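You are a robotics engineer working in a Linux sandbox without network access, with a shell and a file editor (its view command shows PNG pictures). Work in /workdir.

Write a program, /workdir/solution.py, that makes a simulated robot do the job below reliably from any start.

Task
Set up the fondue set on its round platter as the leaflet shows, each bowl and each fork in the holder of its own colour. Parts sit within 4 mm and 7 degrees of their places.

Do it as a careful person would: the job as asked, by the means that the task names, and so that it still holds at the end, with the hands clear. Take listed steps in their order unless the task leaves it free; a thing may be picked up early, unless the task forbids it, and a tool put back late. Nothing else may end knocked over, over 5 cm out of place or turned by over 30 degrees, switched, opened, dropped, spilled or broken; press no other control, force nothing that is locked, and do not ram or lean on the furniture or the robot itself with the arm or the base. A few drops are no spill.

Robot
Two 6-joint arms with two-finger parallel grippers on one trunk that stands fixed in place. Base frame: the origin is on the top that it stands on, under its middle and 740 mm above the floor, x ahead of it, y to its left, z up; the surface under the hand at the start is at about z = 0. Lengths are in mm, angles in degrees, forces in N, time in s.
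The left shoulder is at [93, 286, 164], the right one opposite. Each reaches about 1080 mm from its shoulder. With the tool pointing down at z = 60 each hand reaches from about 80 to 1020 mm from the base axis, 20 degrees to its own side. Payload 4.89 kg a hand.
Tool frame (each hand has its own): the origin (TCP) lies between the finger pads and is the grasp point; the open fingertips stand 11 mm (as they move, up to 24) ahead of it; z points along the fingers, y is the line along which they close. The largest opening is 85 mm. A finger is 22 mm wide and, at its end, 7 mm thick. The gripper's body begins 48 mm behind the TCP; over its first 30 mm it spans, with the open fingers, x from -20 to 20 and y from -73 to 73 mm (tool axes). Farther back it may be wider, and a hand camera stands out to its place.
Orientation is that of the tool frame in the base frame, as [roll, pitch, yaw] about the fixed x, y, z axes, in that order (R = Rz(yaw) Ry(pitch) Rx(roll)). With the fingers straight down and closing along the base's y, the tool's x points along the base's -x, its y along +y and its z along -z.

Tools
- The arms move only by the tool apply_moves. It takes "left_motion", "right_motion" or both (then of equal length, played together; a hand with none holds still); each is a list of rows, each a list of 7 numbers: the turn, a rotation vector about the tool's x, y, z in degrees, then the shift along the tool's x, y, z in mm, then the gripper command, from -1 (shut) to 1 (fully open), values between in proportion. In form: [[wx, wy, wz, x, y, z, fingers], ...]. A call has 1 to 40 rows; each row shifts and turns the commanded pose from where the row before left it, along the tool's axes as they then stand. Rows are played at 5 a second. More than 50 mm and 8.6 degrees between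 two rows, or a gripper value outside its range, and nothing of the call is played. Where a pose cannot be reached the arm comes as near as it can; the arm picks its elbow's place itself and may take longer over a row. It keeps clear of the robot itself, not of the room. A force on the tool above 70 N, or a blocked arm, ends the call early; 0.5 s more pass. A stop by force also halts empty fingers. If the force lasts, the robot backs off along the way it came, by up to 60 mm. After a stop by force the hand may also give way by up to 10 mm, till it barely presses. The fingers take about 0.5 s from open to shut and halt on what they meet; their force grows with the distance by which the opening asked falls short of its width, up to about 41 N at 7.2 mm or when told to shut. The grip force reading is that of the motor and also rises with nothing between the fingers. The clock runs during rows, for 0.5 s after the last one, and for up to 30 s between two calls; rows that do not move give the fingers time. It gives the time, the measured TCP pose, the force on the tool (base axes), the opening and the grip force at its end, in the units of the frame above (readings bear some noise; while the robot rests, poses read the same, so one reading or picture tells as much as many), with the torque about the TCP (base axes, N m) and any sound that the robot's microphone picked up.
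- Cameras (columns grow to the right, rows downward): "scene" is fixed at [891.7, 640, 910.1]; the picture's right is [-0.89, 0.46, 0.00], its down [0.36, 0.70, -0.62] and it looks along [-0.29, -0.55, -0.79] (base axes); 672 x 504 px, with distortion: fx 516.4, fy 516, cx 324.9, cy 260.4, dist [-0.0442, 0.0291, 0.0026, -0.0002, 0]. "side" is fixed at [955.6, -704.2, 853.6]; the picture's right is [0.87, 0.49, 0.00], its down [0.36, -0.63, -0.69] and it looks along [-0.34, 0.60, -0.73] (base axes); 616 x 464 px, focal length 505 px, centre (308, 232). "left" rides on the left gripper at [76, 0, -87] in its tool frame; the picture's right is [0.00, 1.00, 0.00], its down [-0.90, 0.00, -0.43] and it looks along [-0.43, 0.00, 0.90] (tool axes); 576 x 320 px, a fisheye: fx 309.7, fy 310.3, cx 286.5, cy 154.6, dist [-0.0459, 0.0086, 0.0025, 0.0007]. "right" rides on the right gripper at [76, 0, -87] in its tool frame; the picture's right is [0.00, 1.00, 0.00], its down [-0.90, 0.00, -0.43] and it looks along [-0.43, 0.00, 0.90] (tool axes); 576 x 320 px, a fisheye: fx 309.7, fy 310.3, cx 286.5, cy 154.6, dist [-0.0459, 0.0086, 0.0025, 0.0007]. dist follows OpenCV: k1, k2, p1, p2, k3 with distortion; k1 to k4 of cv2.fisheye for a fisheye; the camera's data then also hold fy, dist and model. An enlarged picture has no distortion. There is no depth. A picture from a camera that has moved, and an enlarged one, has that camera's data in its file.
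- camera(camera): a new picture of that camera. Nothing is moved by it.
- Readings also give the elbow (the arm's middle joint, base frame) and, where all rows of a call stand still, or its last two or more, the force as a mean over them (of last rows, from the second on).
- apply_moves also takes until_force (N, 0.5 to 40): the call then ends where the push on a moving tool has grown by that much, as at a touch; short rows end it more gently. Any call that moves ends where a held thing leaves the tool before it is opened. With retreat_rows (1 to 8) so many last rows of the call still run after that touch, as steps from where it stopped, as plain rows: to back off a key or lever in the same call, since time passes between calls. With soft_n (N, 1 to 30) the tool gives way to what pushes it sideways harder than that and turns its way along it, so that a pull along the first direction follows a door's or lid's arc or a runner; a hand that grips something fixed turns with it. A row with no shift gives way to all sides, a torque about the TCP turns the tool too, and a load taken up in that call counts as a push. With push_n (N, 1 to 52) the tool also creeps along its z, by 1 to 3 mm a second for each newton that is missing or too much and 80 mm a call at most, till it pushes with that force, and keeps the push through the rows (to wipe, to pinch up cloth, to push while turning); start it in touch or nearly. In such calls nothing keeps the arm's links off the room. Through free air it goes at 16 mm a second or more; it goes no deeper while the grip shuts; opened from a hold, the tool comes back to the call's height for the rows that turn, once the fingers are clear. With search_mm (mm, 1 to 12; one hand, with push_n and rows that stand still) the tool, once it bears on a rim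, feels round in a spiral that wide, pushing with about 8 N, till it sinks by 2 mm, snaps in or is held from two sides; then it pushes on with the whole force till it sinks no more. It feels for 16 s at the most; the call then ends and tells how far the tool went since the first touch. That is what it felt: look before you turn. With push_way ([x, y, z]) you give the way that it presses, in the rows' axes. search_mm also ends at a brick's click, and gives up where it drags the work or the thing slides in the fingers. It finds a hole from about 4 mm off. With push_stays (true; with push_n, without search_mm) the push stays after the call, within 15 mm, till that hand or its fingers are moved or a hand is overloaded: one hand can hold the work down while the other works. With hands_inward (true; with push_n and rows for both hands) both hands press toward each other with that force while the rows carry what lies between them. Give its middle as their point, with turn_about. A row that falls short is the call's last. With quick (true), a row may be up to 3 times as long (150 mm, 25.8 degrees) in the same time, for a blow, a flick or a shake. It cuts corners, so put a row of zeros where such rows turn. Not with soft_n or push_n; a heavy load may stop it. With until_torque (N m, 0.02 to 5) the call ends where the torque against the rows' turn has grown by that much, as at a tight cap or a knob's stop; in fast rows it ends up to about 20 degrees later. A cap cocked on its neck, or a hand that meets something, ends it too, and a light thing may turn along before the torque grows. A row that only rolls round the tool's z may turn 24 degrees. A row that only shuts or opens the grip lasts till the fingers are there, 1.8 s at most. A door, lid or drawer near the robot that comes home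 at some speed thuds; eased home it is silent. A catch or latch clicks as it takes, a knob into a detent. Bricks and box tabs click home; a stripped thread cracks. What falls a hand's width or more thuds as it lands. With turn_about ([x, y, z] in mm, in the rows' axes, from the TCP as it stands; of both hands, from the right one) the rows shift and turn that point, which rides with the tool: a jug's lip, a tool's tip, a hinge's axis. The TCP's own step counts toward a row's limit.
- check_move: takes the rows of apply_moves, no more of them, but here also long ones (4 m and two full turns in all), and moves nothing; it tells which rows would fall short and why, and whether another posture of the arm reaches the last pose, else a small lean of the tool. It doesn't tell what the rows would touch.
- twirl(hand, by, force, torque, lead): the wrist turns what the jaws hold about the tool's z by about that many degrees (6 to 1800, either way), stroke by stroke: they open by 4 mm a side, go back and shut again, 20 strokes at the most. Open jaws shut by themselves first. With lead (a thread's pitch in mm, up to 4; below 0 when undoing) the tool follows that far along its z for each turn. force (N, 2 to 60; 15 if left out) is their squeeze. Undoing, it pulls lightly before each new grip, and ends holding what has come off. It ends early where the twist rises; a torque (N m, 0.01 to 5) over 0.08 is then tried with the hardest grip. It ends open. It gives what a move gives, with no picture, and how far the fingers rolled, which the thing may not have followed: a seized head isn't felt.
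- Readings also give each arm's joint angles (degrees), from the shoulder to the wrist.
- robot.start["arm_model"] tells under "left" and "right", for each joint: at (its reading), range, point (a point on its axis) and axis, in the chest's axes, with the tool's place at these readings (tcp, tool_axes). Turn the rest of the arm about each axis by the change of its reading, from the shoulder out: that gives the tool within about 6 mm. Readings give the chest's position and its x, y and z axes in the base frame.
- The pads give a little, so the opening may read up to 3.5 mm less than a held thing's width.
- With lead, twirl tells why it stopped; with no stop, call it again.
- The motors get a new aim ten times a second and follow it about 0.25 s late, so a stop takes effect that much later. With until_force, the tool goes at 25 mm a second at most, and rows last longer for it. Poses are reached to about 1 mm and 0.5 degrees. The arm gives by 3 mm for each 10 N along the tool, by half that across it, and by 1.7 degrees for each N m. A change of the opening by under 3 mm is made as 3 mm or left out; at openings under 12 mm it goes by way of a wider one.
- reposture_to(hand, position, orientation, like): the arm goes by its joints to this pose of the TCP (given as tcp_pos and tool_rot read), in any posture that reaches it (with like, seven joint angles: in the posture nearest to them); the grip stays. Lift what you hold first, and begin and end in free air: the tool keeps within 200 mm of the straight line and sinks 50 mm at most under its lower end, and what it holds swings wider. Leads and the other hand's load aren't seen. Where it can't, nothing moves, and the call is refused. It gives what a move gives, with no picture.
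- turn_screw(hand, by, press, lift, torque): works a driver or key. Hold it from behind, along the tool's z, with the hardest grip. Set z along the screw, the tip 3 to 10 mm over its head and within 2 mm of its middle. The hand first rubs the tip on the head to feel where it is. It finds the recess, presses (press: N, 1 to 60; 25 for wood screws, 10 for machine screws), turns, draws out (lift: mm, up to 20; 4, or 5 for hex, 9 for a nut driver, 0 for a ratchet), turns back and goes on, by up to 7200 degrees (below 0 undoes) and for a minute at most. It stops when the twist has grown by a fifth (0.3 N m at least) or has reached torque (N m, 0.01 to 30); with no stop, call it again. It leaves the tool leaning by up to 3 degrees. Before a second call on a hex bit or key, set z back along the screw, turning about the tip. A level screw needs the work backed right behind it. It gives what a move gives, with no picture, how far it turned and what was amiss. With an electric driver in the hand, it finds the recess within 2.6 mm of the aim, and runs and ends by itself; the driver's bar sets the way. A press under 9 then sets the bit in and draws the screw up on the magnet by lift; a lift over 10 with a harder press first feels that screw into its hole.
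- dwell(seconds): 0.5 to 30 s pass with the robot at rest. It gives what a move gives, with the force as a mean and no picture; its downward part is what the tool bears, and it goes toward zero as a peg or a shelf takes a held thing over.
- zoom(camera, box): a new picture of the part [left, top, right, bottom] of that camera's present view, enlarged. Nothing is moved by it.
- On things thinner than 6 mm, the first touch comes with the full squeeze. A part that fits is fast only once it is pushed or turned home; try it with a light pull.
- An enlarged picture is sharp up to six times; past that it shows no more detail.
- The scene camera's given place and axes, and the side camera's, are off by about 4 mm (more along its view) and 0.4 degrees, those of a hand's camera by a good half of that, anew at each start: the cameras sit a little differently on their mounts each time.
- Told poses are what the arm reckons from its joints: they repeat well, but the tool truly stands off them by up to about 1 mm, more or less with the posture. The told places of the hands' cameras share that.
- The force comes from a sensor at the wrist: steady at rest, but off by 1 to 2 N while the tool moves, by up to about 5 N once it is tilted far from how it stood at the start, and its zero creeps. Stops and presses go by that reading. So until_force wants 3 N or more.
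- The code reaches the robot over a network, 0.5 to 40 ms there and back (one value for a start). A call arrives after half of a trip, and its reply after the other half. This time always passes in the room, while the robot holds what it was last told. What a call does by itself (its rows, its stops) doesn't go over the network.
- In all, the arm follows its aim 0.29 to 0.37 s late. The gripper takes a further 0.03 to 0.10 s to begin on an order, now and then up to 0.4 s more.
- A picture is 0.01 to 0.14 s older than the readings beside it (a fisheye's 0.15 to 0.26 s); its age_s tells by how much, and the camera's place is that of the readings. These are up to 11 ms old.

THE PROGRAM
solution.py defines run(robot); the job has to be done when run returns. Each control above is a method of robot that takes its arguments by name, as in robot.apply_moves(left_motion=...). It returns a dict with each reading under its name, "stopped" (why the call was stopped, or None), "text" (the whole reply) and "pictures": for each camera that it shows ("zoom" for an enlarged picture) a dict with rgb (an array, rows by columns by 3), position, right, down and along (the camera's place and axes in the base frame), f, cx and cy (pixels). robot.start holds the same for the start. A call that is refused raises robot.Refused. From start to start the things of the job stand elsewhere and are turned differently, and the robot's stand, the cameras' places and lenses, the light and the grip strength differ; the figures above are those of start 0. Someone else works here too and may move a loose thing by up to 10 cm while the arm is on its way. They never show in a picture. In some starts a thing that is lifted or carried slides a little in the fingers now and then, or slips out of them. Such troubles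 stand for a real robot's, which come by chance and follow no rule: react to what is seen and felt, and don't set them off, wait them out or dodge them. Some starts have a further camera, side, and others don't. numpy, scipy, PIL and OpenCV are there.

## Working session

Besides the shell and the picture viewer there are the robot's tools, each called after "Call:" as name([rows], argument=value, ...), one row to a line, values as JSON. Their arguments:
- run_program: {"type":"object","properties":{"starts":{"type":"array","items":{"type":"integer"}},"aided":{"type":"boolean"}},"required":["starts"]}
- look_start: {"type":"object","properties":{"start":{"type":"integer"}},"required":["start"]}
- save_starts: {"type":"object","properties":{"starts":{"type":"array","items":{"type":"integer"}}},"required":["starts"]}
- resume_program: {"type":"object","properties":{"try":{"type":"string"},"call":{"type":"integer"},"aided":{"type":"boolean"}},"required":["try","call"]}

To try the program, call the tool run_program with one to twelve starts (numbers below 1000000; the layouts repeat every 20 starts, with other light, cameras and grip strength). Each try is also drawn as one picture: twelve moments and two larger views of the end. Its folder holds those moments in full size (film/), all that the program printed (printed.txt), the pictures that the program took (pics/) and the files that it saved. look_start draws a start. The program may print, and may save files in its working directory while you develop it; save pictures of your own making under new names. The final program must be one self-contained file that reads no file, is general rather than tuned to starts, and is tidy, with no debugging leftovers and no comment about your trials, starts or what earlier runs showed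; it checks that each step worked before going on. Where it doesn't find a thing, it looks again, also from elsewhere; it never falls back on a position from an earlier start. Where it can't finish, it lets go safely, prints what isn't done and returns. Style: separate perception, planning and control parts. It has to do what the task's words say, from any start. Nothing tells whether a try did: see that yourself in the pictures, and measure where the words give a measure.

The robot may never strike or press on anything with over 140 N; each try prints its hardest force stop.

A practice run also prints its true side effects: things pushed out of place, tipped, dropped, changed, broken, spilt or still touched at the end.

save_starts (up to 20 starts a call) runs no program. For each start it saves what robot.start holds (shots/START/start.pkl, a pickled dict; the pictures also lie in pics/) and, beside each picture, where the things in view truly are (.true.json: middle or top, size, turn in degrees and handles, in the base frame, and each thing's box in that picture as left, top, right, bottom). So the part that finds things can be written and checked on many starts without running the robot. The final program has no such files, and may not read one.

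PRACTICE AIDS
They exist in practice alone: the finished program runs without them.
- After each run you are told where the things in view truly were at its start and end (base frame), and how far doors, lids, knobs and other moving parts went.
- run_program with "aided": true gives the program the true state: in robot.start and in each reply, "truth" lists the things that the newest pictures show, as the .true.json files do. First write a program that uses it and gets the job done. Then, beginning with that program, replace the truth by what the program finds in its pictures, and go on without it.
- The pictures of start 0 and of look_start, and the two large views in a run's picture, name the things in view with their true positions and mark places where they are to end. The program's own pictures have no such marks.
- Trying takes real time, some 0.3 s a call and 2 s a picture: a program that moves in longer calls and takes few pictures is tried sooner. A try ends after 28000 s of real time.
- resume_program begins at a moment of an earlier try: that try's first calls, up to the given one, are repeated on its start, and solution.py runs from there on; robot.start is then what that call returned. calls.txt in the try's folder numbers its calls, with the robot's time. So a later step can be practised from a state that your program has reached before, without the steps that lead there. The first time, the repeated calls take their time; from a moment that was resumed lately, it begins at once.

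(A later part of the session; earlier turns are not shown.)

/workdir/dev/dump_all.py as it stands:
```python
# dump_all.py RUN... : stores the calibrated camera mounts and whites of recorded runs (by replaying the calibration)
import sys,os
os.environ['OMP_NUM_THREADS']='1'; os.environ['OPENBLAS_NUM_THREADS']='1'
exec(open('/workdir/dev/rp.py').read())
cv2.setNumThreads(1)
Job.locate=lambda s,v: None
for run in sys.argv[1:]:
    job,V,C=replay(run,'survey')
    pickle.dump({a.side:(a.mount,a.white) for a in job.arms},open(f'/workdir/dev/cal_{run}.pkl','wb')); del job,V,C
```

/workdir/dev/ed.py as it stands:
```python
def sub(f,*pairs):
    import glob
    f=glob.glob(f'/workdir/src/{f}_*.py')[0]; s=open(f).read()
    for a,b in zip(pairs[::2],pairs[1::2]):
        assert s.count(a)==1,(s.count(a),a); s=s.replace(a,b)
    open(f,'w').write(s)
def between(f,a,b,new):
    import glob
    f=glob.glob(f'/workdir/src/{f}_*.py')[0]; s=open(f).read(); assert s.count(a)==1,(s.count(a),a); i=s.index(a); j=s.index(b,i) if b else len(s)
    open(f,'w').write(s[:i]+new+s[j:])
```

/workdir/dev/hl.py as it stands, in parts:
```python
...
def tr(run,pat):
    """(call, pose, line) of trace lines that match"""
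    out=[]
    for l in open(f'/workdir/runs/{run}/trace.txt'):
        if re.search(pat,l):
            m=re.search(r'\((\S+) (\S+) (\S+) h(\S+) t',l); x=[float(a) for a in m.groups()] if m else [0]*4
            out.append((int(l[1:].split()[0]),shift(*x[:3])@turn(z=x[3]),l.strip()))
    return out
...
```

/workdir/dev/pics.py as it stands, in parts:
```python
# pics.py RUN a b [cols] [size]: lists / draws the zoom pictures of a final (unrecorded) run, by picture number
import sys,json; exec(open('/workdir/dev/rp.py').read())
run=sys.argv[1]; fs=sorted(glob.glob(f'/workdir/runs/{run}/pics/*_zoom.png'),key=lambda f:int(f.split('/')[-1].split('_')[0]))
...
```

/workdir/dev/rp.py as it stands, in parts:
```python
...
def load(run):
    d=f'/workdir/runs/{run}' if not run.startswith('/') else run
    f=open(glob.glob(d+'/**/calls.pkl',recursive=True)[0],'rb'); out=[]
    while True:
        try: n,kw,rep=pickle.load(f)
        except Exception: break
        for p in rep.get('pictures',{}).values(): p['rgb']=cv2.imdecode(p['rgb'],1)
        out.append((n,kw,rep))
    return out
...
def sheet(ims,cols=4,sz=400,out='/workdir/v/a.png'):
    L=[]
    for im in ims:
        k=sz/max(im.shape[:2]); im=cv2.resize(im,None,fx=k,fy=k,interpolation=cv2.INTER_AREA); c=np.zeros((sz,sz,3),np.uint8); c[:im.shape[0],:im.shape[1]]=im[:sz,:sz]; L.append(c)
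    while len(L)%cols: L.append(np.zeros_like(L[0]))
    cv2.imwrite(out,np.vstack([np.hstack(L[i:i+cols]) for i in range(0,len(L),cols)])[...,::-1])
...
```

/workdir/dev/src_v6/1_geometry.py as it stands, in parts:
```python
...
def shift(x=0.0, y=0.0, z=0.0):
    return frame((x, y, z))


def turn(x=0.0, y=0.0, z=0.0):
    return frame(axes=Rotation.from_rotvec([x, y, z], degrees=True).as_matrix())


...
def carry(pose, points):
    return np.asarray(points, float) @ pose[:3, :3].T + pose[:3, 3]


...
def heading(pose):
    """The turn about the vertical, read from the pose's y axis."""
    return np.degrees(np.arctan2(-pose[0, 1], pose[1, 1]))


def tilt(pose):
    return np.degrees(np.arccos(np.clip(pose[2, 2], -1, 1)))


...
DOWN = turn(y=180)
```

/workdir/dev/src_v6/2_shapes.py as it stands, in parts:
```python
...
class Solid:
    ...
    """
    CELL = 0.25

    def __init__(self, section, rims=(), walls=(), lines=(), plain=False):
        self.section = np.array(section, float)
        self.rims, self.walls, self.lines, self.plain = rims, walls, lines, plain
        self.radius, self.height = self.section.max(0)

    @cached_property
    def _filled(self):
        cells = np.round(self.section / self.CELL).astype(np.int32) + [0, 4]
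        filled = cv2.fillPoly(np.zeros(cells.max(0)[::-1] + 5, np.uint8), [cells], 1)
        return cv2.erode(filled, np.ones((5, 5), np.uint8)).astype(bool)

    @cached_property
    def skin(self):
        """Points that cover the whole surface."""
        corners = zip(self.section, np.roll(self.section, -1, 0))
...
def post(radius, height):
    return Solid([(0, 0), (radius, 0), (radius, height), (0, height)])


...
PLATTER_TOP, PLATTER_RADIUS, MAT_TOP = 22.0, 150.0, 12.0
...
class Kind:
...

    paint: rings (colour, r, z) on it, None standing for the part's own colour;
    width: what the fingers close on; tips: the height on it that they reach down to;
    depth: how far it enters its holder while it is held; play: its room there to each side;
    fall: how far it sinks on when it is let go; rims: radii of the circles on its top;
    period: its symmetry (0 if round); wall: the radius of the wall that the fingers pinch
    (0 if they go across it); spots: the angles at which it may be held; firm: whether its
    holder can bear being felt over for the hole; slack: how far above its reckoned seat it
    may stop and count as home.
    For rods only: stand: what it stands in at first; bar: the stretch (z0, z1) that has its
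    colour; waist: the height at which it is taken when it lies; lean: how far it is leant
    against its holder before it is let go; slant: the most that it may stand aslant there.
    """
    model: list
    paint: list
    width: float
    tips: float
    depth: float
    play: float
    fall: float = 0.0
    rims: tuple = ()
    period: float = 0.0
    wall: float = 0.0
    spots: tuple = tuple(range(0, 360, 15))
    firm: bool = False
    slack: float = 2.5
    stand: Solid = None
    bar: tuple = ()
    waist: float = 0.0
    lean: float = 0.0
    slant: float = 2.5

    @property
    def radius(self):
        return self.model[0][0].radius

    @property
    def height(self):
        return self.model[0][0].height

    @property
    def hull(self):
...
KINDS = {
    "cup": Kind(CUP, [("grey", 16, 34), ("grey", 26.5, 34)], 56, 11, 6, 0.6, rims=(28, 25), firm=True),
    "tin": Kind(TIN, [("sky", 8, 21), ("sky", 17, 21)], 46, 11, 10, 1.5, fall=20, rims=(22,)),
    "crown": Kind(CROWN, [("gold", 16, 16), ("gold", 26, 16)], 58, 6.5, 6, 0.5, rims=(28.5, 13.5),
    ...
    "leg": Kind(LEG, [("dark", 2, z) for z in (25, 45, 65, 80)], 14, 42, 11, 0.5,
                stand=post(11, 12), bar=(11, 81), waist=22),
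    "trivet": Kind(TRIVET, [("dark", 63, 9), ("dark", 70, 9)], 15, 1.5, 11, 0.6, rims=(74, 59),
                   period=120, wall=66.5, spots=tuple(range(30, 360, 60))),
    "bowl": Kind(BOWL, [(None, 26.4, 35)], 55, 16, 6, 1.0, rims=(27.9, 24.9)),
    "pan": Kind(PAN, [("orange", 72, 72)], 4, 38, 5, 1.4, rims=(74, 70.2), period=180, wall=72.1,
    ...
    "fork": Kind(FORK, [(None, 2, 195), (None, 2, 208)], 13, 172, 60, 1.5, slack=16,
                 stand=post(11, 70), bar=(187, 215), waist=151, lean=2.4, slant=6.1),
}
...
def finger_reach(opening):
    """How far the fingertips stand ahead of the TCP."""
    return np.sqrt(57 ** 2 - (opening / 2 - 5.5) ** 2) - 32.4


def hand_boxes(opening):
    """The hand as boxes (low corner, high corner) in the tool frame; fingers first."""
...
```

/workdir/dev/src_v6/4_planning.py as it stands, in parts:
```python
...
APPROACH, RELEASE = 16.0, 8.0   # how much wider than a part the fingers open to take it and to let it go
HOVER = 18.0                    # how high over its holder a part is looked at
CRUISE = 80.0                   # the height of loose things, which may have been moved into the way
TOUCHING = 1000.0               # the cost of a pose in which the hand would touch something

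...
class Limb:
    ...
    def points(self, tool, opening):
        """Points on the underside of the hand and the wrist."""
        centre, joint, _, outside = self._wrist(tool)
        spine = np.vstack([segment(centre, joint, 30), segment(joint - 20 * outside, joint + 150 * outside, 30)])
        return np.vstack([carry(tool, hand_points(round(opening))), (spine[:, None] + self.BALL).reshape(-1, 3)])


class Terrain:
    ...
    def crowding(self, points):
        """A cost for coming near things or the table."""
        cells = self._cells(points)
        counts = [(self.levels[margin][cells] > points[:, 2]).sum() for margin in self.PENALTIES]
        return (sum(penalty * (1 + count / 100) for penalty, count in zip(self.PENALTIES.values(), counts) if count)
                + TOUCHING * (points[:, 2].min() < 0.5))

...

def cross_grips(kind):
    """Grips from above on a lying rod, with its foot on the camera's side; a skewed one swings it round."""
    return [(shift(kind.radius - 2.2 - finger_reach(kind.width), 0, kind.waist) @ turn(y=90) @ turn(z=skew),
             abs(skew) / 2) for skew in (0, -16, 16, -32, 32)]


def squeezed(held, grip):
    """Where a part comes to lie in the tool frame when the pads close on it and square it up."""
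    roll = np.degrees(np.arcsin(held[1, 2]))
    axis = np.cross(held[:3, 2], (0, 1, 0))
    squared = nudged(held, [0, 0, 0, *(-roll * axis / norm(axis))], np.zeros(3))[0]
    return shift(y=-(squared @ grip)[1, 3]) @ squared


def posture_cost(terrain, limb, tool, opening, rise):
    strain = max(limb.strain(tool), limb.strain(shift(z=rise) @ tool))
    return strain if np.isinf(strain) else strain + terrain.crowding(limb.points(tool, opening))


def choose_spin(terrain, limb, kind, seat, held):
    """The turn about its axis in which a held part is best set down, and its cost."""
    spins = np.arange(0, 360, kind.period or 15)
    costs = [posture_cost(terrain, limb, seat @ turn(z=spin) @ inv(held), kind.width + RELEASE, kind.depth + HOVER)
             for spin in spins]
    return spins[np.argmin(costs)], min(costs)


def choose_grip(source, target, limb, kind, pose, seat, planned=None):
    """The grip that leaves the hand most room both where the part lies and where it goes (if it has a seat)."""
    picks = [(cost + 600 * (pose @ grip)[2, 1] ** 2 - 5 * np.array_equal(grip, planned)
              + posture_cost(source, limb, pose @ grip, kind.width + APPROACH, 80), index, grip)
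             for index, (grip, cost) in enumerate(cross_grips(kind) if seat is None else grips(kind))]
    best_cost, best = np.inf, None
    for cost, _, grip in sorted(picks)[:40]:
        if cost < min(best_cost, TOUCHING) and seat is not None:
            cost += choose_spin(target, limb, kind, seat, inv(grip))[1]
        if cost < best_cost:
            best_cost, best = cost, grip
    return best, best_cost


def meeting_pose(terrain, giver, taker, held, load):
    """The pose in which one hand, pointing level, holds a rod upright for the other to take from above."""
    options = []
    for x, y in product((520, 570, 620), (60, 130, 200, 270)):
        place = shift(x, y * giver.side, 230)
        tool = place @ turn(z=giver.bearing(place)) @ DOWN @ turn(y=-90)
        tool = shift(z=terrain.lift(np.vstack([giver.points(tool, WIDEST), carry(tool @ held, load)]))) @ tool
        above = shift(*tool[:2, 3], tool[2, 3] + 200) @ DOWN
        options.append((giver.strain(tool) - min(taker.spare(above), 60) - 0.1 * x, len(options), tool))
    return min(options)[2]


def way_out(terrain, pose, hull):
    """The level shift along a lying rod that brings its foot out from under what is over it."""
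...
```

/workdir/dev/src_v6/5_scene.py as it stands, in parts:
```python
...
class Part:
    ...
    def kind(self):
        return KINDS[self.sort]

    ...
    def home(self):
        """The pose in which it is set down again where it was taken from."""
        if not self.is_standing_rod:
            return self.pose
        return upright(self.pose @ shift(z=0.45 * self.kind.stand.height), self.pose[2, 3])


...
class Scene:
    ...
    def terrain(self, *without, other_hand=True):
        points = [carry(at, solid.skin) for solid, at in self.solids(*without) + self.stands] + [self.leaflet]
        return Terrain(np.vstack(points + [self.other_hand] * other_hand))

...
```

Call:
run_program(starts=[119,200,203,207,209,211])

```text
start 119: the program ran to its end; ended at 1146 s after 610 calls; force stops 0; side effects: none; picture: runs/033_start119/film.png
truly, at the start (base frame, mm): fondue platter middle [542.0, 8.0, 41.0], turned 88.0 degrees; burner cup middle [423.0, -208.0, 29.0], turned 90.0 degrees; fuel gel tin middle [510.0, -205.0, 23.0], turned 90.0 degrees; burner crown middle [727.0, -386.0, 16.0], turned -135.0 degrees; trivet leg middle [680.0, 292.0, 59.0], turned 90.0 degrees; trivet leg middle [680.0, 338.0, 59.0], turned 90.0 degrees; trivet leg middle [680.0, 384.0, 59.0], turned 90.0 degrees; trivet ring middle [633.0, -255.0, 17.0], turned 90.0 degrees; fondue pan middle [475.0, -365.0, 48.0], turned 135.0 degrees; splash guard middle [465.0, 355.0, 25.0], turned 90.0 degrees; sauce bowl middle [507.0, 214.0, 30.0], turned 90.0 degrees; fondue fork middle [629.0, 442.0, 119.0], turned 90.0 degrees; sauce bowl middle [597.0, 305.0, 30.0], turned 90.0 degrees; fondue fork middle [553.0, 442.0, 119.0], turned 90.0 degrees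; sauce bowl middle [680.0, 214.0, 30.0], turned 90.0 degrees; fondue fork middle [705.0, 442.0, 119.0], turned 90.0 degrees
truly, at the end (base frame, mm): fondue platter middle [542.0, 8.0, 41.0], turned 88.0 degrees; burner cup middle [542.0, 6.0, 39.0], turned 104.0 degrees; fuel gel tin middle [542.0, 5.0, 37.0], turned 107.0 degrees; burner crown middle [541.0, 6.0, 58.0], turned -97.0 degrees; trivet leg middle [474.0, 10.0, 69.0], turned 103.0 degrees; trivet leg middle [574.0, -53.0, 69.0], turned -17.0 degrees; trivet leg middle [578.0, 66.0, 69.0], turned -77.0 degrees; trivet ring middle [540.0, 8.0, 109.0], turned 88.0 degrees; fondue pan middle [542.0, 8.0, 144.0], turned -92.0 degrees; splash guard middle [542.0, 9.0, 186.0], turned 57.0 degrees; sauce bowl middle [424.0, 12.0, 40.0], turned 148.0 degrees; fondue fork middle [429.0, -61.0, 129.0], turned -13.0 degrees; sauce bowl middle [501.0, -103.0, 40.0], turned 39.0 degrees; fondue fork middle [572.0, -119.0, 130.0], turned 46.0 degrees; sauce bowl middle [636.0, -65.0, 40.0], turned 98.0 degrees; fondue fork middle [670.0, 9.0, 130.0], turned 58.0 degrees
red fork: it does not sit in its place
The fondue set is complete.
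calls 610 sim 1146.1 cpu 163

start 200: the program ran to its end; ended at 1296 s after 647 calls; force stops 0; side effects: none; picture: runs/033_start200/film.png
truly, at the start (base frame, mm): fondue platter middle [537.0, 6.0, 41.0], turned 89.0 degrees; burner cup middle [423.0, -208.0, 29.0], turned 90.0 degrees; fuel gel tin middle [510.0, -205.0, 23.0], turned 90.0 degrees; burner crown middle [677.0, -428.0, 20.0], turned 150.0 degrees; trivet leg middle [680.0, 292.0, 59.0], turned 90.0 degrees; trivet leg middle [680.0, 338.0, 59.0], turned 90.0 degrees; trivet leg middle [680.0, 384.0, 59.0], turned 90.0 degrees; trivet ring middle [633.0, -255.0, 17.0], turned 90.0 degrees; fondue pan middle [475.0, -365.0, 48.0], turned 135.0 degrees; splash guard middle [465.0, 355.0, 25.0], turned 90.0 degrees; sauce bowl middle [507.0, 214.0, 30.0], turned 90.0 degrees; fondue fork middle [629.0, 442.0, 119.0], turned 90.0 degrees; sauce bowl middle [614.0, 351.0, 30.0], turned -41.0 degrees; fondue fork middle [553.0, 442.0, 119.0], turned 90.0 degrees; sauce bowl middle [680.0, 214.0, 30.0], turned 90.0 degrees; fondue fork middle [705.0, 442.0, 119.0], turned 90.0 degrees
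truly, at the end (base frame, mm): fondue platter middle [537.0, 6.0, 41.0], turned 89.0 degrees; burner cup middle [538.0, 6.0, 39.0], turned 89.0 degrees; fuel gel tin middle [537.0, 5.0, 37.0], turned 56.0 degrees; burner crown middle [538.0, 5.0, 58.0], turned -172.0 degrees; trivet leg middle [469.0, 8.0, 69.0], turned 104.0 degrees; trivet leg middle [570.0, -53.0, 69.0], turned -16.0 degrees; trivet leg middle [572.0, 64.0, 69.0], turned -68.0 degrees; trivet ring middle [535.0, 6.0, 109.0], turned 89.0 degrees; fondue pan middle [537.0, 7.0, 144.0], turned -92.0 degrees; splash guard middle [536.0, 6.0, 186.0], turned 56.0 degrees; sauce bowl middle [419.0, 8.0, 40.0], turned 89.0 degrees; fondue fork middle [427.0, -71.0, 129.0], turned 35.0 degrees; sauce bowl middle [499.0, -106.0, 40.0], turned -120.0 degrees; fondue fork middle [569.0, -119.0, 130.0], turned 47.0 degrees; sauce bowl middle [632.0, -65.0, 40.0], turned 99.0 degrees; fondue fork middle [667.0, 9.0, 130.0], turned 59.0 degrees
cup: the right hand fell short by 2 mm (stopped in row 22 (right hand): the held thing left the tool; the commanded pose is now the measured one)
tin: it is not where it was seen
crown: the right hand fell short by 452 mm (stopped in row 5 (right hand): the held thing left the tool; the commanded pose is now the measured one)
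pan: the right hand fell short by 461 mm (stopped in row 4 (right hand): the held thing left the tool; the commanded pose is now the measured one)
The fondue set is complete.
calls 647 sim 1295.9 cpu 267

start 203: the program ran to its end; ended at 1048 s after 557 calls; force stops 0; side effects: none; picture: runs/033_start203/film.png
truly, at the start (base frame, mm): fondue platter middle [529.0, 0.0, 41.0], turned 91.0 degrees; burner cup middle [429.0, -210.0, 29.0], turned 91.0 degrees; fuel gel tin middle [516.0, -206.0, 23.0], turned 91.0 degrees; burner crown middle [732.0, -412.0, 17.0], turned -89.0 degrees; trivet leg middle [680.0, 292.0, 59.0], turned 90.0 degrees; trivet leg middle [680.0, 338.0, 59.0], turned 90.0 degrees; trivet leg middle [680.0, 384.0, 59.0], turned 90.0 degrees; trivet ring middle [640.0, -253.0, 17.0], turned 91.0 degrees; fondue pan middle [484.0, -366.0, 48.0], turned 136.0 degrees; splash guard middle [465.0, 355.0, 25.0], turned 90.0 degrees; sauce bowl middle [507.0, 214.0, 30.0], turned 90.0 degrees; fondue fork middle [629.0, 442.0, 119.0], turned 90.0 degrees; sauce bowl middle [621.0, 370.0, 30.0], turned -165.0 degrees; fondue fork middle [553.0, 442.0, 119.0], turned 90.0 degrees; sauce bowl middle [680.0, 214.0, 30.0], turned 90.0 degrees; fondue fork middle [705.0, 442.0, 119.0], turned 90.0 degrees
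truly, at the end (base frame, mm): fondue platter middle [529.0, 0.0, 41.0], turned 91.0 degrees; burner cup middle [530.0, 0.0, 39.0], turned 130.0 degrees; fuel gel tin middle [529.0, 0.0, 37.0], turned 117.0 degrees; burner crown middle [530.0, 1.0, 58.0], turned -17.0 degrees; trivet leg middle [461.0, 0.0, 69.0], turned 106.0 degrees; trivet leg middle [563.0, -59.0, 69.0], turned -15.0 degrees; trivet leg middle [562.0, 59.0, 69.0], turned -89.0 degrees; trivet ring middle [526.0, 0.0, 109.0], turned 91.0 degrees; fondue pan middle [528.0, -1.0, 144.0], turned -89.0 degrees; splash guard middle [527.0, 0.0, 186.0], turned 59.0 degrees; sauce bowl middle [410.0, -2.0, 40.0], turned 91.0 degrees; fondue fork middle [419.0, -74.0, 129.0], turned 39.0 degrees; sauce bowl middle [493.0, -113.0, 40.0], turned 114.0 degrees; fondue fork middle [562.0, -125.0, 129.0], turned 50.0 degrees; sauce bowl middle [625.0, -68.0, 40.0], turned 100.0 degrees; fondue fork middle [660.0, 6.0, 130.0], turned 55.0 degrees
blue fork: it does not sit in its place
The fondue set is complete.
calls 557 sim 1047.6 cpu 139

start 207: the program ran to its end; ended at 1316 s after 712 calls; force stops 0; side effects: fo fork green on the floor; picture: runs/033_start207/film.png
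truly, at the start (base frame, mm): fondue platter middle [545.0, 14.0, 41.0], turned 90.0 degrees; burner cup middle [426.0, -214.0, 29.0], turned 91.0 degrees; fuel gel tin middle [512.0, -194.0, 23.0], turned 74.0 degrees; burner crown middle [729.0, -435.0, 18.0], turned -14.0 degrees; trivet leg middle [680.0, 292.0, 59.0], turned 90.0 degrees; trivet leg middle [680.0, 338.0, 59.0], turned 90.0 degrees; trivet leg middle [680.0, 384.0, 59.0], turned 90.0 degrees; trivet ring middle [637.0, -257.0, 17.0], turned 91.0 degrees; fondue pan middle [482.0, -370.0, 48.0], turned 136.0 degrees; splash guard middle [465.0, 355.0, 25.0], turned 90.0 degrees; sauce bowl middle [507.0, 214.0, 30.0], turned 90.0 degrees; fondue fork middle [629.0, 442.0, 119.0], turned 90.0 degrees; sauce bowl middle [588.0, 354.0, 30.0], turned 111.0 degrees; fondue fork middle [553.0, 442.0, 119.0], turned 90.0 degrees; sauce bowl middle [680.0, 214.0, 30.0], turned 90.0 degrees; fondue fork middle [705.0, 442.0, 119.0], turned 90.0 degrees
truly, at the end (base frame, mm): fondue platter middle [545.0, 14.0, 41.0], turned 90.0 degrees; burner cup middle [544.0, 13.0, 39.0], turned 122.0 degrees; fuel gel tin middle [543.0, 13.0, 37.0], turned 88.0 degrees; burner crown middle [544.0, 14.0, 58.0], turned 62.0 degrees; trivet leg middle [477.0, 14.0, 69.0], turned 106.0 degrees; trivet leg middle [579.0, -45.0, 69.0], turned -17.0 degrees; trivet leg middle [578.0, 74.0, 69.0], turned -75.0 degrees; trivet ring middle [543.0, 14.0, 109.0], turned 90.0 degrees; fondue pan middle [545.0, 14.0, 144.0], turned -90.0 degrees; splash guard middle [544.0, 14.0, 186.0], turned 58.0 degrees; sauce bowl middle [426.0, 15.0, 40.0], turned 106.0 degrees; fondue fork middle [438.0, -63.0, 130.0], turned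 37.0 degrees; sauce bowl middle [509.0, -98.0, 40.0], turned 33.0 degrees; fondue fork middle [578.0, -111.0, 129.0], turned 51.0 degrees; sauce bowl middle [640.0, -54.0, 40.0], turned 100.0 degrees; fondue fork middle [833.0, 22.0, -734.0], turned 30.0 degrees
guard: the fingers met something on the way down
green fork: the left hand fell short by 138 mm (stopped in row 27 (left hand): the held thing left the tool; the commanded pose is now the measured one)
green fork: it is not where it was seen
green fork: it is not where it was seen
green fork: it is not where it was seen
green fork: it is not where it was seen
green fork: it is not where it was seen
Not done: green fork
calls 712 sim 1315.7 cpu 230

start 209: the program ran to its end; ended at 1152 s after 581 calls; force stops 0; side effects: none; picture: runs/033_start209/film.png
truly, at the start (base frame, mm): fondue platter middle [544.0, 8.0, 41.0], turned 90.0 degrees; burner cup middle [423.0, -208.0, 29.0], turned 90.0 degrees; fuel gel tin middle [515.0, -189.0, 23.0], turned -179.0 degrees; burner crown middle [656.0, -466.0, 15.0], turned 39.0 degrees; trivet leg middle [680.0, 292.0, 59.0], turned 90.0 degrees; trivet leg middle [680.0, 338.0, 59.0], turned 90.0 degrees; trivet leg middle [680.0, 384.0, 59.0], turned 90.0 degrees; trivet ring middle [633.0, -255.0, 17.0], turned 90.0 degrees; fondue pan middle [475.0, -365.0, 48.0], turned 135.0 degrees; splash guard middle [465.0, 355.0, 25.0], turned 90.0 degrees; sauce bowl middle [507.0, 214.0, 30.0], turned 90.0 degrees; fondue fork middle [629.0, 442.0, 119.0], turned 90.0 degrees; sauce bowl middle [614.0, 387.0, 30.0], turned 16.0 degrees; fondue fork middle [553.0, 442.0, 119.0], turned 90.0 degrees; sauce bowl middle [680.0, 214.0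, 30.0], turned 90.0 degrees; fondue fork middle [705.0, 442.0, 119.0], turned 90.0 degrees
truly, at the end (base frame, mm): fondue platter middle [544.0, 8.0, 41.0], turned 90.0 degrees; burner cup middle [544.0, 7.0, 39.0], turned 90.0 degrees; fuel gel tin middle [544.0, 7.0, 37.0], turned 180.0 degrees; burner crown middle [541.0, 4.0, 64.0], turned 27.0 degrees; trivet leg middle [578.0, 66.0, 69.0], turned 30.0 degrees; trivet leg middle [578.0, -51.0, 69.0], turned -17.0 degrees; trivet leg middle [475.0, 8.0, 69.0], turned -45.0 degrees; trivet ring middle [542.0, 8.0, 109.0], turned 90.0 degrees; fondue pan middle [543.0, 8.0, 144.0], turned -89.0 degrees; splash guard middle [543.0, 8.0, 186.0], turned 57.0 degrees; sauce bowl middle [427.0, 8.0, 40.0], turned 91.0 degrees; fondue fork middle [437.0, -69.0, 130.0], turned 36.0 degrees; sauce bowl middle [507.0, -104.0, 40.0], turned 27.0 degrees; fondue fork middle [578.0, -116.0, 130.0], turned 48.0 degrees; sauce bowl middle [639.0, -63.0, 40.0], turned 99.0 degrees; fondue fork middle [672.0, 13.0, 130.0], turned 60.0 degrees
crown: the right hand fell short by 435 mm (stopped in row 7 (right hand): the held thing left the tool; the commanded pose is now the measured one)
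blue bowl: the left hand fell short by 1 mm (stopped in row 4 (left hand): the held thing left the tool; the commanded pose is now the measured one)
The fondue set is complete.
calls 581 sim 1152.5 cpu 211

start 211: the program ran to its end; ended at 950 s after 491 calls; force stops 0; side effects: none; picture: runs/033_start211/film.png
truly, at the start (base frame, mm): fondue platter middle [530.0, 5.0, 41.0], turned 90.0 degrees; burner cup middle [423.0, -208.0, 29.0], turned 90.0 degrees; fuel gel tin middle [510.0, -205.0, 23.0], turned 90.0 degrees; burner crown middle [727.0, -457.0, 15.0], turned -89.0 degrees; trivet leg middle [680.0, 292.0, 59.0], turned 90.0 degrees; trivet leg middle [680.0, 338.0, 59.0], turned 90.0 degrees; trivet leg middle [680.0, 384.0, 59.0], turned 90.0 degrees; trivet ring middle [633.0, -255.0, 17.0], turned 90.0 degrees; fondue pan middle [535.0, -448.0, 48.0], turned 82.0 degrees; splash guard middle [465.0, 355.0, 25.0], turned 90.0 degrees; sauce bowl middle [507.0, 214.0, 30.0], turned 90.0 degrees; fondue fork middle [629.0, 442.0, 119.0], turned 90.0 degrees; sauce bowl middle [612.0, 354.0, 30.0], turned 58.0 degrees; fondue fork middle [553.0, 442.0, 119.0], turned 90.0 degrees; sauce bowl middle [680.0, 214.0, 30.0], turned 90.0 degrees; fondue fork middle [705.0, 442.0, 119.0], turned 90.0 degrees
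truly, at the end (base frame, mm): fondue platter middle [530.0, 5.0, 41.0], turned 90.0 degrees; burner cup middle [530.0, 5.0, 39.0], turned 120.0 degrees; fuel gel tin middle [530.0, 4.0, 37.0], turned 108.0 degrees; burner crown middle [530.0, 4.0, 58.0], turned 18.0 degrees; trivet leg middle [462.0, 5.0, 69.0], turned 105.0 degrees; trivet leg middle [564.0, -54.0, 69.0], turned -15.0 degrees; trivet leg middle [564.0, 64.0, 69.0], turned -75.0 degrees; trivet ring middle [528.0, 5.0, 109.0], turned 90.0 degrees; fondue pan middle [530.0, 5.0, 144.0], turned 92.0 degrees; splash guard middle [529.0, 5.0, 186.0], turned 59.0 degrees; sauce bowl middle [412.0, 5.0, 40.0], turned 90.0 degrees; fondue fork middle [423.0, -73.0, 130.0], turned 36.0 degrees; sauce bowl middle [494.0, -107.0, 40.0], turned -20.0 degrees; fondue fork middle [565.0, -119.0, 130.0], turned 49.0 degrees; sauce bowl middle [625.0, -65.0, 40.0], turned 55.0 degrees; fondue fork middle [660.0, 11.0, 130.0], turned 60.0 degrees
The fondue set is complete.
calls 491 sim 950.0 cpu 121
```

```bash
cd /workdir; cat dev/t.sh; awk '/grip crown/{p=1} /grip leg/{p=0} p' runs/033_start209/trace.txt | grep -v "spot \(leg\|.* fork\|.* bowl\|pan\|guard\|trivet\)" | cut -c1-190 | sed 's/  */ /g'; grep "crown" runs/033_start209/trace.txt | tail -5 | cut -c1-160
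```

```text
#!/bin/bash
# t.sh run [from-call]
cat /workdir/runs/$1/trace.txt | sed 's/^\[\([0-9]*\) t[0-9]*\]/\1/' | awk -v a=${2:-0} -v b=${3:-99999} '($1+0>=a && $1+0<=b) || $1+0==0' | cut -c1-${W:-140}
[92 t179] grip crown (656.6 -466.5 34.5 h-90.1 t1.1) 10.9
[96 t190] inspect crown (656.4 -462.9 7.1 h0.1 t19.1) [63.2 60.2] 0.99
[96 t190] grip crown (656.5 -466.7 33.4 h-89.9 t0.9) 5.96
[98 t194] at grip False [ 0. -0.2 -0.6]
[99 t194] confirm (0.0 0.3 0.3 h-0.0 t0.0) 0.57 0.98
[101 t197] lifted 57.6
[101 t197] seat (539.8 3.7 76.4 h44.6 t19.9) 2.16
[102 t199] MISHAP crown the right hand fell short by 435 mm (stopped in row 7 (right hand): the held thing left the tool; the commanded pose is now the measured one)
[135 t241] stock (543.5 7.7 -0.3 h-0.2 t0.0) 0.41
[135 t241] spot crown (644.6 -515.1 4.5 h0.0 t0.0) 0.43 0.96 (641.0 -505.4 10.2 h-0.0 t0.0) 0.26 0.77
[135 t241] there? tin 0.42 4
[135 t241] there? cup 0.5 4
[135 t241] grip crown (643.3 -512.9 30.8 h-60.0 t10.0) 4.97
[139 t278] inspect crown (644.2 -513.8 -4.9 h0.0 t0.0) [56.7 54. ] 0.93
[139 t278] grip crown (643.0 -511.6 21.4 h-60.0 t10.0) 1.78
[141 t282] at grip False [0.3 0.8 0. ]
[142 t282] confirm (0.1 0.2 -0.8 h0.0 t0.1) 0.4 0.76
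[144 t286] lifted 58.0
[144 t286] seat (541.3 5.4 76.0 h45.1 t10.0) 2.2
[147 t294] held [-0.5 0.2 0.5] [ 0. 0.3 -0. ] 0.29 [-5.6 0.1 -0.3] [-0.1 -1.4 0. ] 0.33
[147 t294] platter (543.7 7.8 0.2 h-0.2 t0.0) [41.6 38.2]
[147 t294] holder [-0.1 -0.4] 0.44
[149 t298] gap True [ 0.2 -0.5 2.2]
[154 t303] platter (543.6 8.0 -0.2 h-0.2 t0.0) [40.5 41.2]
[154 t303] holder [-0.4 -1.3] 0.35
[154 t303] free (-1.8 1.8 -1.5 h-0.2 t6.5) 0.51
[154 t303] verify (-0.9 0.2 0.1 h0.0 t0.0) 0.47 0.74
[102 t199] MISHAP crown the right hand fell short by 435 mm (stopped in row 7 (right hand): the held thing left the tool; the commanded pose is now the measured
[135 t241]   spot crown (644.6 -515.1 4.5 h0.0 t0.0) 0.43 0.96 (641.0 -505.4 10.2 h-0.0 t0.0) 0.26 0.77
[135 t241] grip crown (643.3 -512.9 30.8 h-60.0 t10.0) 4.97
[139 t278] inspect crown (644.2 -513.8 -4.9 h0.0 t0.0) [56.7 54. ] 0.93
[139 t278] grip crown (643.0 -511.6 21.4 h-60.0 t10.0) 1.78
```

```bash
cd /workdir && grep -n "MISHAP" runs/033_start2*/trace.txt | cut -c1-150; awk '/grip green fork/{p=1} p' runs/033_start207/trace.txt | head -24 | cut -c1-190 | sed 's/  */ /g'
```

```text
runs/033_start200/trace.txt:29:[64 t141] MISHAP cup the right hand fell short by 2 mm (stopped in row 22 (right hand): the held thing left the tool; t
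runs/033_start200/trace.txt:55:[109 t243] MISHAP tin it is not where it was seen
runs/033_start200/trace.txt:98:[171 t366] MISHAP crown the right hand fell short by 452 mm (stopped in row 5 (right hand): the held thing left the too
runs/033_start200/trace.txt:259:[413 t821] MISHAP pan the right hand fell short by 461 mm (stopped in row 4 (right hand): the held thing left the tool
runs/033_start203/trace.txt:273:[462 t894] MISHAP blue fork it does not sit in its place
runs/033_start207/trace.txt:207:[327 t592] MISHAP guard the fingers met something on the way down
runs/033_start207/trace.txt:267:[442 t824] MISHAP green fork the left hand fell short by 138 mm (stopped in row 27 (left hand): the held thing left th
runs/033_start207/trace.txt:306:[531 t999] MISHAP green fork it is not where it was seen
runs/033_start207/trace.txt:321:[568 t1065] MISHAP green fork it is not where it was seen
runs/033_start207/trace.txt:336:[605 t1129] MISHAP green fork it is not where it was seen
runs/033_start207/trace.txt:351:[642 t1194] MISHAP green fork it is not where it was seen
runs/033_start207/trace.txt:366:[679 t1259] MISHAP green fork it is not where it was seen
runs/033_start209/trace.txt:57:[102 t199] MISHAP crown the right hand fell short by 435 mm (stopped in row 7 (right hand): the held thing left the too
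runs/033_start209/trace.txt:191:[307 t592] MISHAP blue bowl the left hand fell short by 1 mm (stopped in row 4 (left hand): the held thing left the to
[432 t798] grip green fork (716.6 442.1 202.0 h-0.0 t0.0) 0.0
[436 t809] inspect green fork (696.2 443.0 10.1 h-0.0 t4.8) [45.4 39.9] 0.98
[436 t809] grip green fork (712.5 442.6 206.0 h-0.0 t4.8) -5.0
[438 t813] at grip False [-0.2 -0.2 0.3]
[439 t813] confirm (-0.4 -0.3 0.1 h-0.0 t0.1) 0.39 0.97
[441 t818] lifted 12.4
[441 t818] seat (671.6 14.1 218.8 h-29.6 t0.1) 0.0
[442 t824] MISHAP green fork the left hand fell short by 138 mm (stopped in row 27 (left hand): the held thing left the tool; the commanded pose is now the measured one)
[473 t862] stock (544.9 14.2 0.5 h0.2 t0.0) 0.33
[473 t862] spot green fork (252.8 528.9 1.1 h0.0 t0.0) 0.22 0.88 (267.7 524.1 8.6 h-0.0 t0.0) 0.25 0.72
[473 t862] spot purple fork (674.6 442.8 8.8 h0.0 t0.0) 0.45 0.99
[473 t862] spot blue fork (598.0 442.5 10.1 h0.0 t0.0) 0.41 0.99
[473 t862] there? red fork 0.4 4
[473 t862] there? yellow fork 0.31 4
[473 t862] there? guard 0.41 6
[473 t862] there? purple bowl 0.41 7
[473 t862] there? blue bowl 0.36 6
[473 t862] there? green bowl 0.34 3
[473 t862] there? yellow bowl 0.54 7
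[473 t862] there? red bowl 0.45 4
[475 t882] grip purple fork (674.6 442.8 205.4 h0.0 t0.0) 0.0
[479 t889] inspect purple fork (657.7 443.0 11.0 h-0.0 t5.0) [43.8 50.6] 0.97
[479 t889] grip purple fork (674.7 442.9 206.9 h-0.0 t5.0) -5.0
[481 t894] at grip False [-0. 1. -0.3]
```

```bash
cd /workdir && cat > /tmp/a.py <<'E'
exec(open('/workdir/dev/rp.py').read())
C=load('033_start209')
ims=[]
for n,(nm,kw,rep) in enumerate(C):
    if nm=='zoom' and (92<n<100 or 135<n<155): im=rep['pictures']['zoom']['rgb'].copy(); cv2.putText(im,str(n),(3,22),0,.8,(255,255,0),2); ims.append(im)
sheet(ims,5,330)
E
python3 /tmp/a.py
```

```text
(no output)
```

View /workdir/v/a.png

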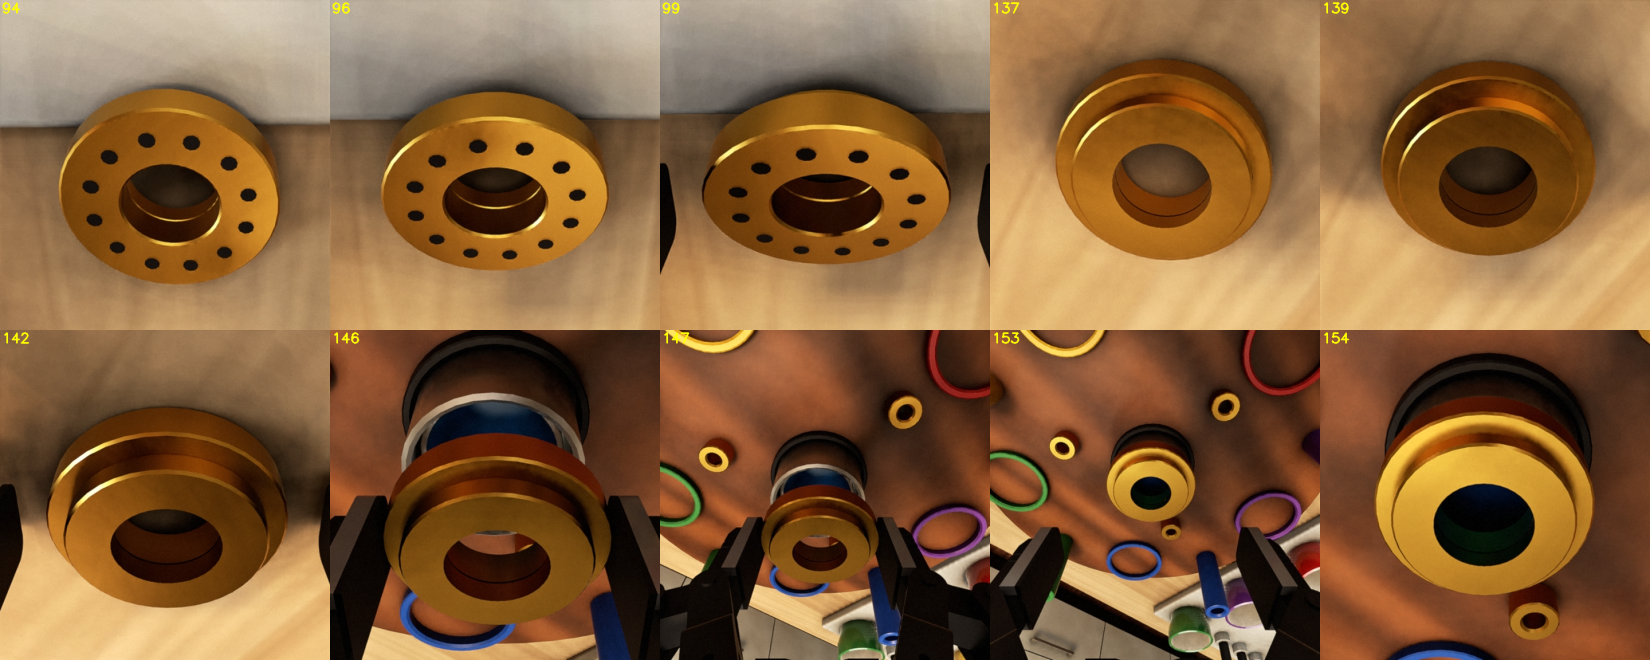

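```bash
cd /workdir && cat > /tmp/a.py <<'E'
exec(open('/workdir/dev/hl.py').read())
for run in ['033_start200','033_start207','033_start209','025_start6','021_start0','022_start1','028_start12']:
    f=open(f'/workdir/runs/{run}/calls.pkl','rb'); C=[]
    while True:
        try: nm,kw,rep=pickle.load(f); rep.pop('pictures',None); C.append((nm,kw,rep))
        except Exception: break
    for n,(nm,kw,rep) in enumerate(C):
        if nm=='apply_moves' and rep.get('stopped') and 'left the tool' in rep['stopped']:
            h='left' if 'left_motion' in kw else 'right'
            name=[l for k,_,l in tr(run,r'\] grip ') if k<n][-1].split('grip')[1].split('(')[0]
            print(run,n,name,rep['stopped'][:18],'of',len(kw[h+'_motion']),kw.get('until_force'))
            for k in range(n-3,n+2):
                r=C[k][2]
                if C[k][0]=='apply_moves': print('   ',k,r['time'],np.array(r[h+'_tcp_pos']),'F',np.array(r[h+'_force']),r[h+'_grip_width'],r[h+'_grip_force'],[v for q,v in r.items() if 'sound' in q or 'heard' in q])
E
python3 /tmp/a.py
```

```text
033_start200 64  cup  stopped in row 22  of 22 None
    62 134.0 [ 423.1 -207.5   42.7] F [-0.3 -0.2  1.5] 54.0 35.8 []
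    63 135.5 [ 422.8 -207.7   62.5] F [-0.2  0.  -0.6] 54.0 35.8 []
    64 141.2 [537.2   5.8  78.6] F [-0.2  0.2  0.7] 44.0 0.1 []
    65 142.4 [537.2   5.7  78.7] F [-0.1  0.1  0.6] 44.0 0.0 []
033_start200 171  crown  stopped in row 5 ( of 31 None
    169 363.3 [ 677.  -428.2   37.5] F [-0.3 -0.3  0.8] 56.4 37.0 []
    170 365.0 [ 677.1 -429.    57.9] F [-0.2  0.  -1. ] 56.4 37.7 []
    171 366.5 [ 676.  -424.5  126.9] F [ 0.1 -0.5  0.1] 46.0 0.0 []
    172 367.8 [ 676.  -424.4  126.8] F [ 0.2 -0.5 -0.2] 46.0 0.0 []
033_start200 413  pan  stopped in row 4 ( of 33 None
    411 818.3 [ 423.7 -415.9   74. ] F [-1.4 -0.5  0.2] 4.0 35.5 []
    412 819.8 [ 423.3 -415.7   93.6] F [-0.3 -0.4 -5.5] 4.0 36.1 []
    413 821.1 [ 422.6 -416.4  165. ] F [-0.6 -0.7  0.2] 0.0 30.1 []
    414 822.3 [ 422.7 -416.5  164.8] F [-0.4 -0.7 -0.2] 0.0 30.9 []
033_start207 442  green fork  stopped in row 27  of 37 None
    440 815.2 [712.6 442.5 205.9] F [ 1.  -1.1  0. ] 12.4 33.1 []
    441 818.0 [719.2 442.8 287.3] F [ 0.2 -1.  -0.7] 12.4 33.1 []
    442 824.0 [686.8 151.4 301.3] F [ 1.2 -0.8 -0.9] 0.0 25.3 []
    443 825.2 [686.8 151.7 301. ] F [ 1.1 -0.3 -0.3] 0.0 25.8 ['thud, thud, thud, thud']
033_start209 102  crown  stopped in row 7 ( of 33 None
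    100 195.4 [ 656.3 -466.7   34.2] F [0.6 1.2 1.4] 57.6 28.7 []
    101 196.9 [ 656.3 -466.6   53.4] F [ 0.9  0.7 -0.7] 57.6 29.0 []
    102 199.1 [ 643.8 -416.9  136.9] F [0.3 1.3 0.5] 46.4 0.1 ['thud']
    103 200.4 [ 644.1 -416.4  136.9] F [0.5 1.4 0.1] 46.4 0.0 []
033_start209 307  blue bowl  stopped in row 4 ( of 4 None
    304 589.2 [327.8 160.8  35.8] F [-0.2 -0.1  0.8] 70.7 0.0 []
    306 591.1 [327.8 160.8  36. ] F [-0.3 -0.3  1.9] 54.0 28.6 []
    307 592.4 [327.9 160.8  56.7] F [-0.3 -0.1  1.6] 42.8 0.5 []
    308 593.7 [327.9 160.7  56.7] F [-0.6  0.2  0.5] 43.2 0.3 []
025_start6 241  green bowl  stopped in row 5 ( of 25 None
    239 448.0 [680.2 213.9  48.5] F [-0.9  0.7  1.3] 54.0 42.4 []
    240 449.4 [680.6 214.6  68.1] F [ 0.6  0.5 -0.8] 54.0 42.6 []
    241 450.6 [680.4 213.8 137.5] F [-0.1  0.5  0. ] 42.8 0.1 []
    242 451.8 [680.5 213.3 137.7] F [ 0.   0.5 -0.5] 43.2 0.1 []
021_start0 241  red bowl  stopped in row 5 ( of 24 None
    239 447.6 [508.  214.8  47.6] F [-0.5 -0.2  1.2] 55.5 40.6 []
    240 449.0 [508.2 214.8  67.6] F [ 0.   0.1 -1. ] 55.5 40.7 []
    241 450.6 [503.2 203.8 137.4] F [ 0.  -0.5  0.1] 43.3 0.1 []
    242 451.9 [503.2 203.6 137.3] F [ 0.1 -0.1  0.2] 43.3 0.2 []
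022_start1 143  leg  stopped in row 6 ( of 30 None
    141 294.9 [681.4 337.3  79.9] F [-0.2  0.1  0.2] 14.0 29.2 []
    142 296.6 [681.4 337.3 104.8] F [ 0.2  0.9 -0.9] 14.0 30.2 []
    143 298.5 [672.  306.4 168.6] F [-0.1 -0.3 -0.6] 2.2 0.0 []
    144 299.8 [671.8 306.2 168.5] F [ 0.3 -0.2 -0.5] 2.2 0.1 []
022_start1 323  purple bowl  stopped in row 4 ( of 17 None
    321 648.8 [594.7 211.9  49. ] F [-0.8  0.1  1.7] 54.0 30.0 []
    322 650.5 [594.7 211.6  68.4] F [-0.4  0.1 -1. ] 54.0 30.0 []
    323 651.9 [595.  211.9 138.1] F [ 0.1 -0.4 -1.2] 43.2 0.1 []
    324 653.1 [595.1 212.  138.2] F [ 0.4 -0.7 -1.2] 43.2 0.1 []
028_start12 368  leg  stopped in row 3 ( of 3 None
    366 1121.7 [ 658.1 -299.9   45.3] F [ 0.1 -0.5  2.3] 12.8 30.9 []
    367 1123.2 [ 658.5 -299.3   65.8] F [ 0.2 -0.8  0.7] 11.6 26.8 []
    368 1124.0 [ 658.4 -299.5   65.3] F [ 0.2 -0.6  2.1] 2.8 0.0 []
    369 1125.2 [ 658.4 -299.6   65.1] F [ 0.  -0.4  2.2] 2.8 0.2 []
```

```bash
cd /workdir
cat > /tmp/e.py <<'E'
exec(open('/workdir/dev/ed.py').read())
sub(2,'''    may stop and count as home.
    For rods only: stand: what it stands in at first; bar: the stretch (z0, z1) that has its
    colour; waist: the height at which it is taken when it lies; lean: how far it is leant
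    against its holder before it is let go; slant: the most that it may stand aslant there.
''','''    may stop and count as home; waists: the heights at which it is taken when it has fallen.
    For rods only: stand: what it stands in at first; bar: the stretch (z0, z1) that has its
    colour; lean: how far it is leant against its holder before it is let go; slant: the
    most that it may stand aslant there.
''','''    stand: Solid = None
    bar: tuple = ()
    waist: float = 0.0
''','''    waists: tuple = ()
    stand: Solid = None
    bar: tuple = ()
''','''    @property
    def hull(self):''','''    @cached_property
    def hull(self):''',
'rims=(28, 25), firm=True),','rims=(28, 25), firm=True,\n                waists=(17,)),',
'fall=20, rims=(22,)),','fall=20, rims=(22,), waists=(10.5,)),',
'                  firm=True),','                  firm=True, waists=(11,)),',
'stand=post(11, 12), bar=(11, 81), waist=22)','waists=(22, 46, 70), stand=post(11, 12), bar=(11, 81))',
'rims=(27.9, 24.9)),','rims=(27.9, 24.9), waists=(27.5,)),',
'stand=post(11, 70), bar=(187, 215), waist=151, lean','waists=(151, 176, 204), stand=post(11, 70), bar=(187, 215), lean')
between(4,'def cross_grips(','def squeezed(','''def cross_grips(kind):
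    """Grips from above on a lying rod, with its foot on the camera's side; a skewed one swings it round."""
    return [(shift(kind.radius - 2.2 - finger_reach(kind.width), 0, kind.waists[0]) @ turn(y=90) @ turn(z=skew),
             abs(skew) / 2) for skew in (0, -16, 16, -32, 32) if kind.stand]


def loose_grips(kind, pose):
    """Grips at any slant across a fallen part that keep the fingertips above what it lies on."""
    reach, floor = finger_reach(kind.width), carry(pose, kind.hull)[:, 2].min()
    corners = [(x, y * (kind.width / 2 + 7.5), reach) for x, y in product((-11, 11), (-1, 1))]
    options = []
    for spot, lean, waist in product(kind.spots, range(-180, 180, 10), kind.waists):
        aim = turn(z=spot) @ shift(z=waist) @ DOWN @ turn(y=lean)
        if abs((pose @ aim)[2, 1]) < 0.27 and tilt(pose @ aim @ DOWN) < STEEPEST:
            bites = [(aim @ shift(aside, 0, bite - reach), 2 * abs(aside) + 8 - bite)
                     for aside, bite in ((0, 8), (0, 4), (-6, 4), (6, 4), (-9, 3), (9, 3))]
            options += [bite for bite in bites if carry(pose @ bite[0], corners)[:, 2].min() > floor + 1][:1]
    return options


''')
between(4,'def posture_cost(','def meeting_pose(','''def posture_cost(terrain, limb, tool, opening, rise):
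    strain = max(limb.strain(tool), limb.strain(shift(z=rise) @ tool))
    if np.isinf(strain):
        return strain
    on_mat = carry(tool, hand_boxes(opening)[10:].reshape(-1, 3) * [1, 0, 1])[:, 2].min() < MAT_TOP + 4
    return strain + terrain.crowding(limb.points(tool, opening)) + TOUCHING * on_mat


def choose_spin(terrain, limb, kind, seat, held):
    """The turn about its axis in which a held part is best set down, and its cost."""
    spins = np.arange(0, 360, kind.period or 15)
    costs = [posture_cost(terrain, limb, seat @ turn(z=spin) @ inv(held), kind.width + RELEASE, kind.depth + HOVER)
             for spin in spins]
    return spins[np.argmin(costs)], min(costs)


def choose_rest(terrain, limb, kind, places, held):
    """How a fallen part is best laid down at one of these flat places: as near upright as the hand can turn it.

    Returns the part's pose there, the tool's, and the cost.
    """
    best = None, None, np.inf
    for slant, side in product((90,) if kind.stand else (0, 90, 180), (0, 180)):
        lying = turn(y=slant) @ shift(z=-kind.waists[0])
        lying = shift(z=-carry(lying, kind.hull)[:, 2].min()) @ lying
        grip = turn(z=side - heading(inv(held))) @ inv(held)
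        for place, yaw in product(places, range(0, 360, 20)) if tilt(lying @ grip @ DOWN) < STEEPEST else ():
            pose = place @ turn(z=yaw) @ lying
            cost = slant + posture_cost(terrain, limb, pose @ grip, kind.width + RELEASE, 80)
            if cost < best[2]:
                again = place @ turn(z=yaw + 180) @ lying @ grip       # it will be taken from the other side next
                cost += terrain.crowding(carry(shift(z=5) @ pose, kind.hull))
                cost += min(80, terrain.crowding(limb.points(again, kind.width + APPROACH))) if slant else 0
                best = min(best, (pose, pose @ grip, cost), key=lambda option: option[2])
    return best


def choose_grip(terrain, limb, kind, pose, options, planned, onward=lambda held: 0.0):
    """Of these grips, the one that leaves the hand most room, with the cost of what follows it."""
    picks = [(cost + 600 * (pose @ grip)[2, 1] ** 2 - 5 * np.array_equal(grip, planned)
              + posture_cost(terrain, limb, pose @ grip, kind.width + APPROACH, 80), index, grip)
             for index, (grip, cost) in enumerate(options)]
    best_cost, best = np.inf, None
    for cost, _, grip in sorted(picks):
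        if cost < min(best_cost, TOUCHING):
            cost += onward(inv(grip))
        if cost < best_cost:
            best_cost, best = cost, grip
    return best, best_cost


''')
sub(4,'''TOUCHING = 1000.0 ''','''STEEPEST = 58.0                 # how far the hand may lean from the vertical near the table
TOUCHING = 1000.0 ''')
E
python3 /tmp/e.py; grep -n "waist\b" src/*.py | head
```

```text
src/4_planning.py:197:    for spot, lean, waist in product(kind.spots, range(-180, 180, 10), kind.waists):
src/4_planning.py:198:        aim = turn(z=spot) @ shift(z=waist) @ DOWN @ turn(y=lean)
```

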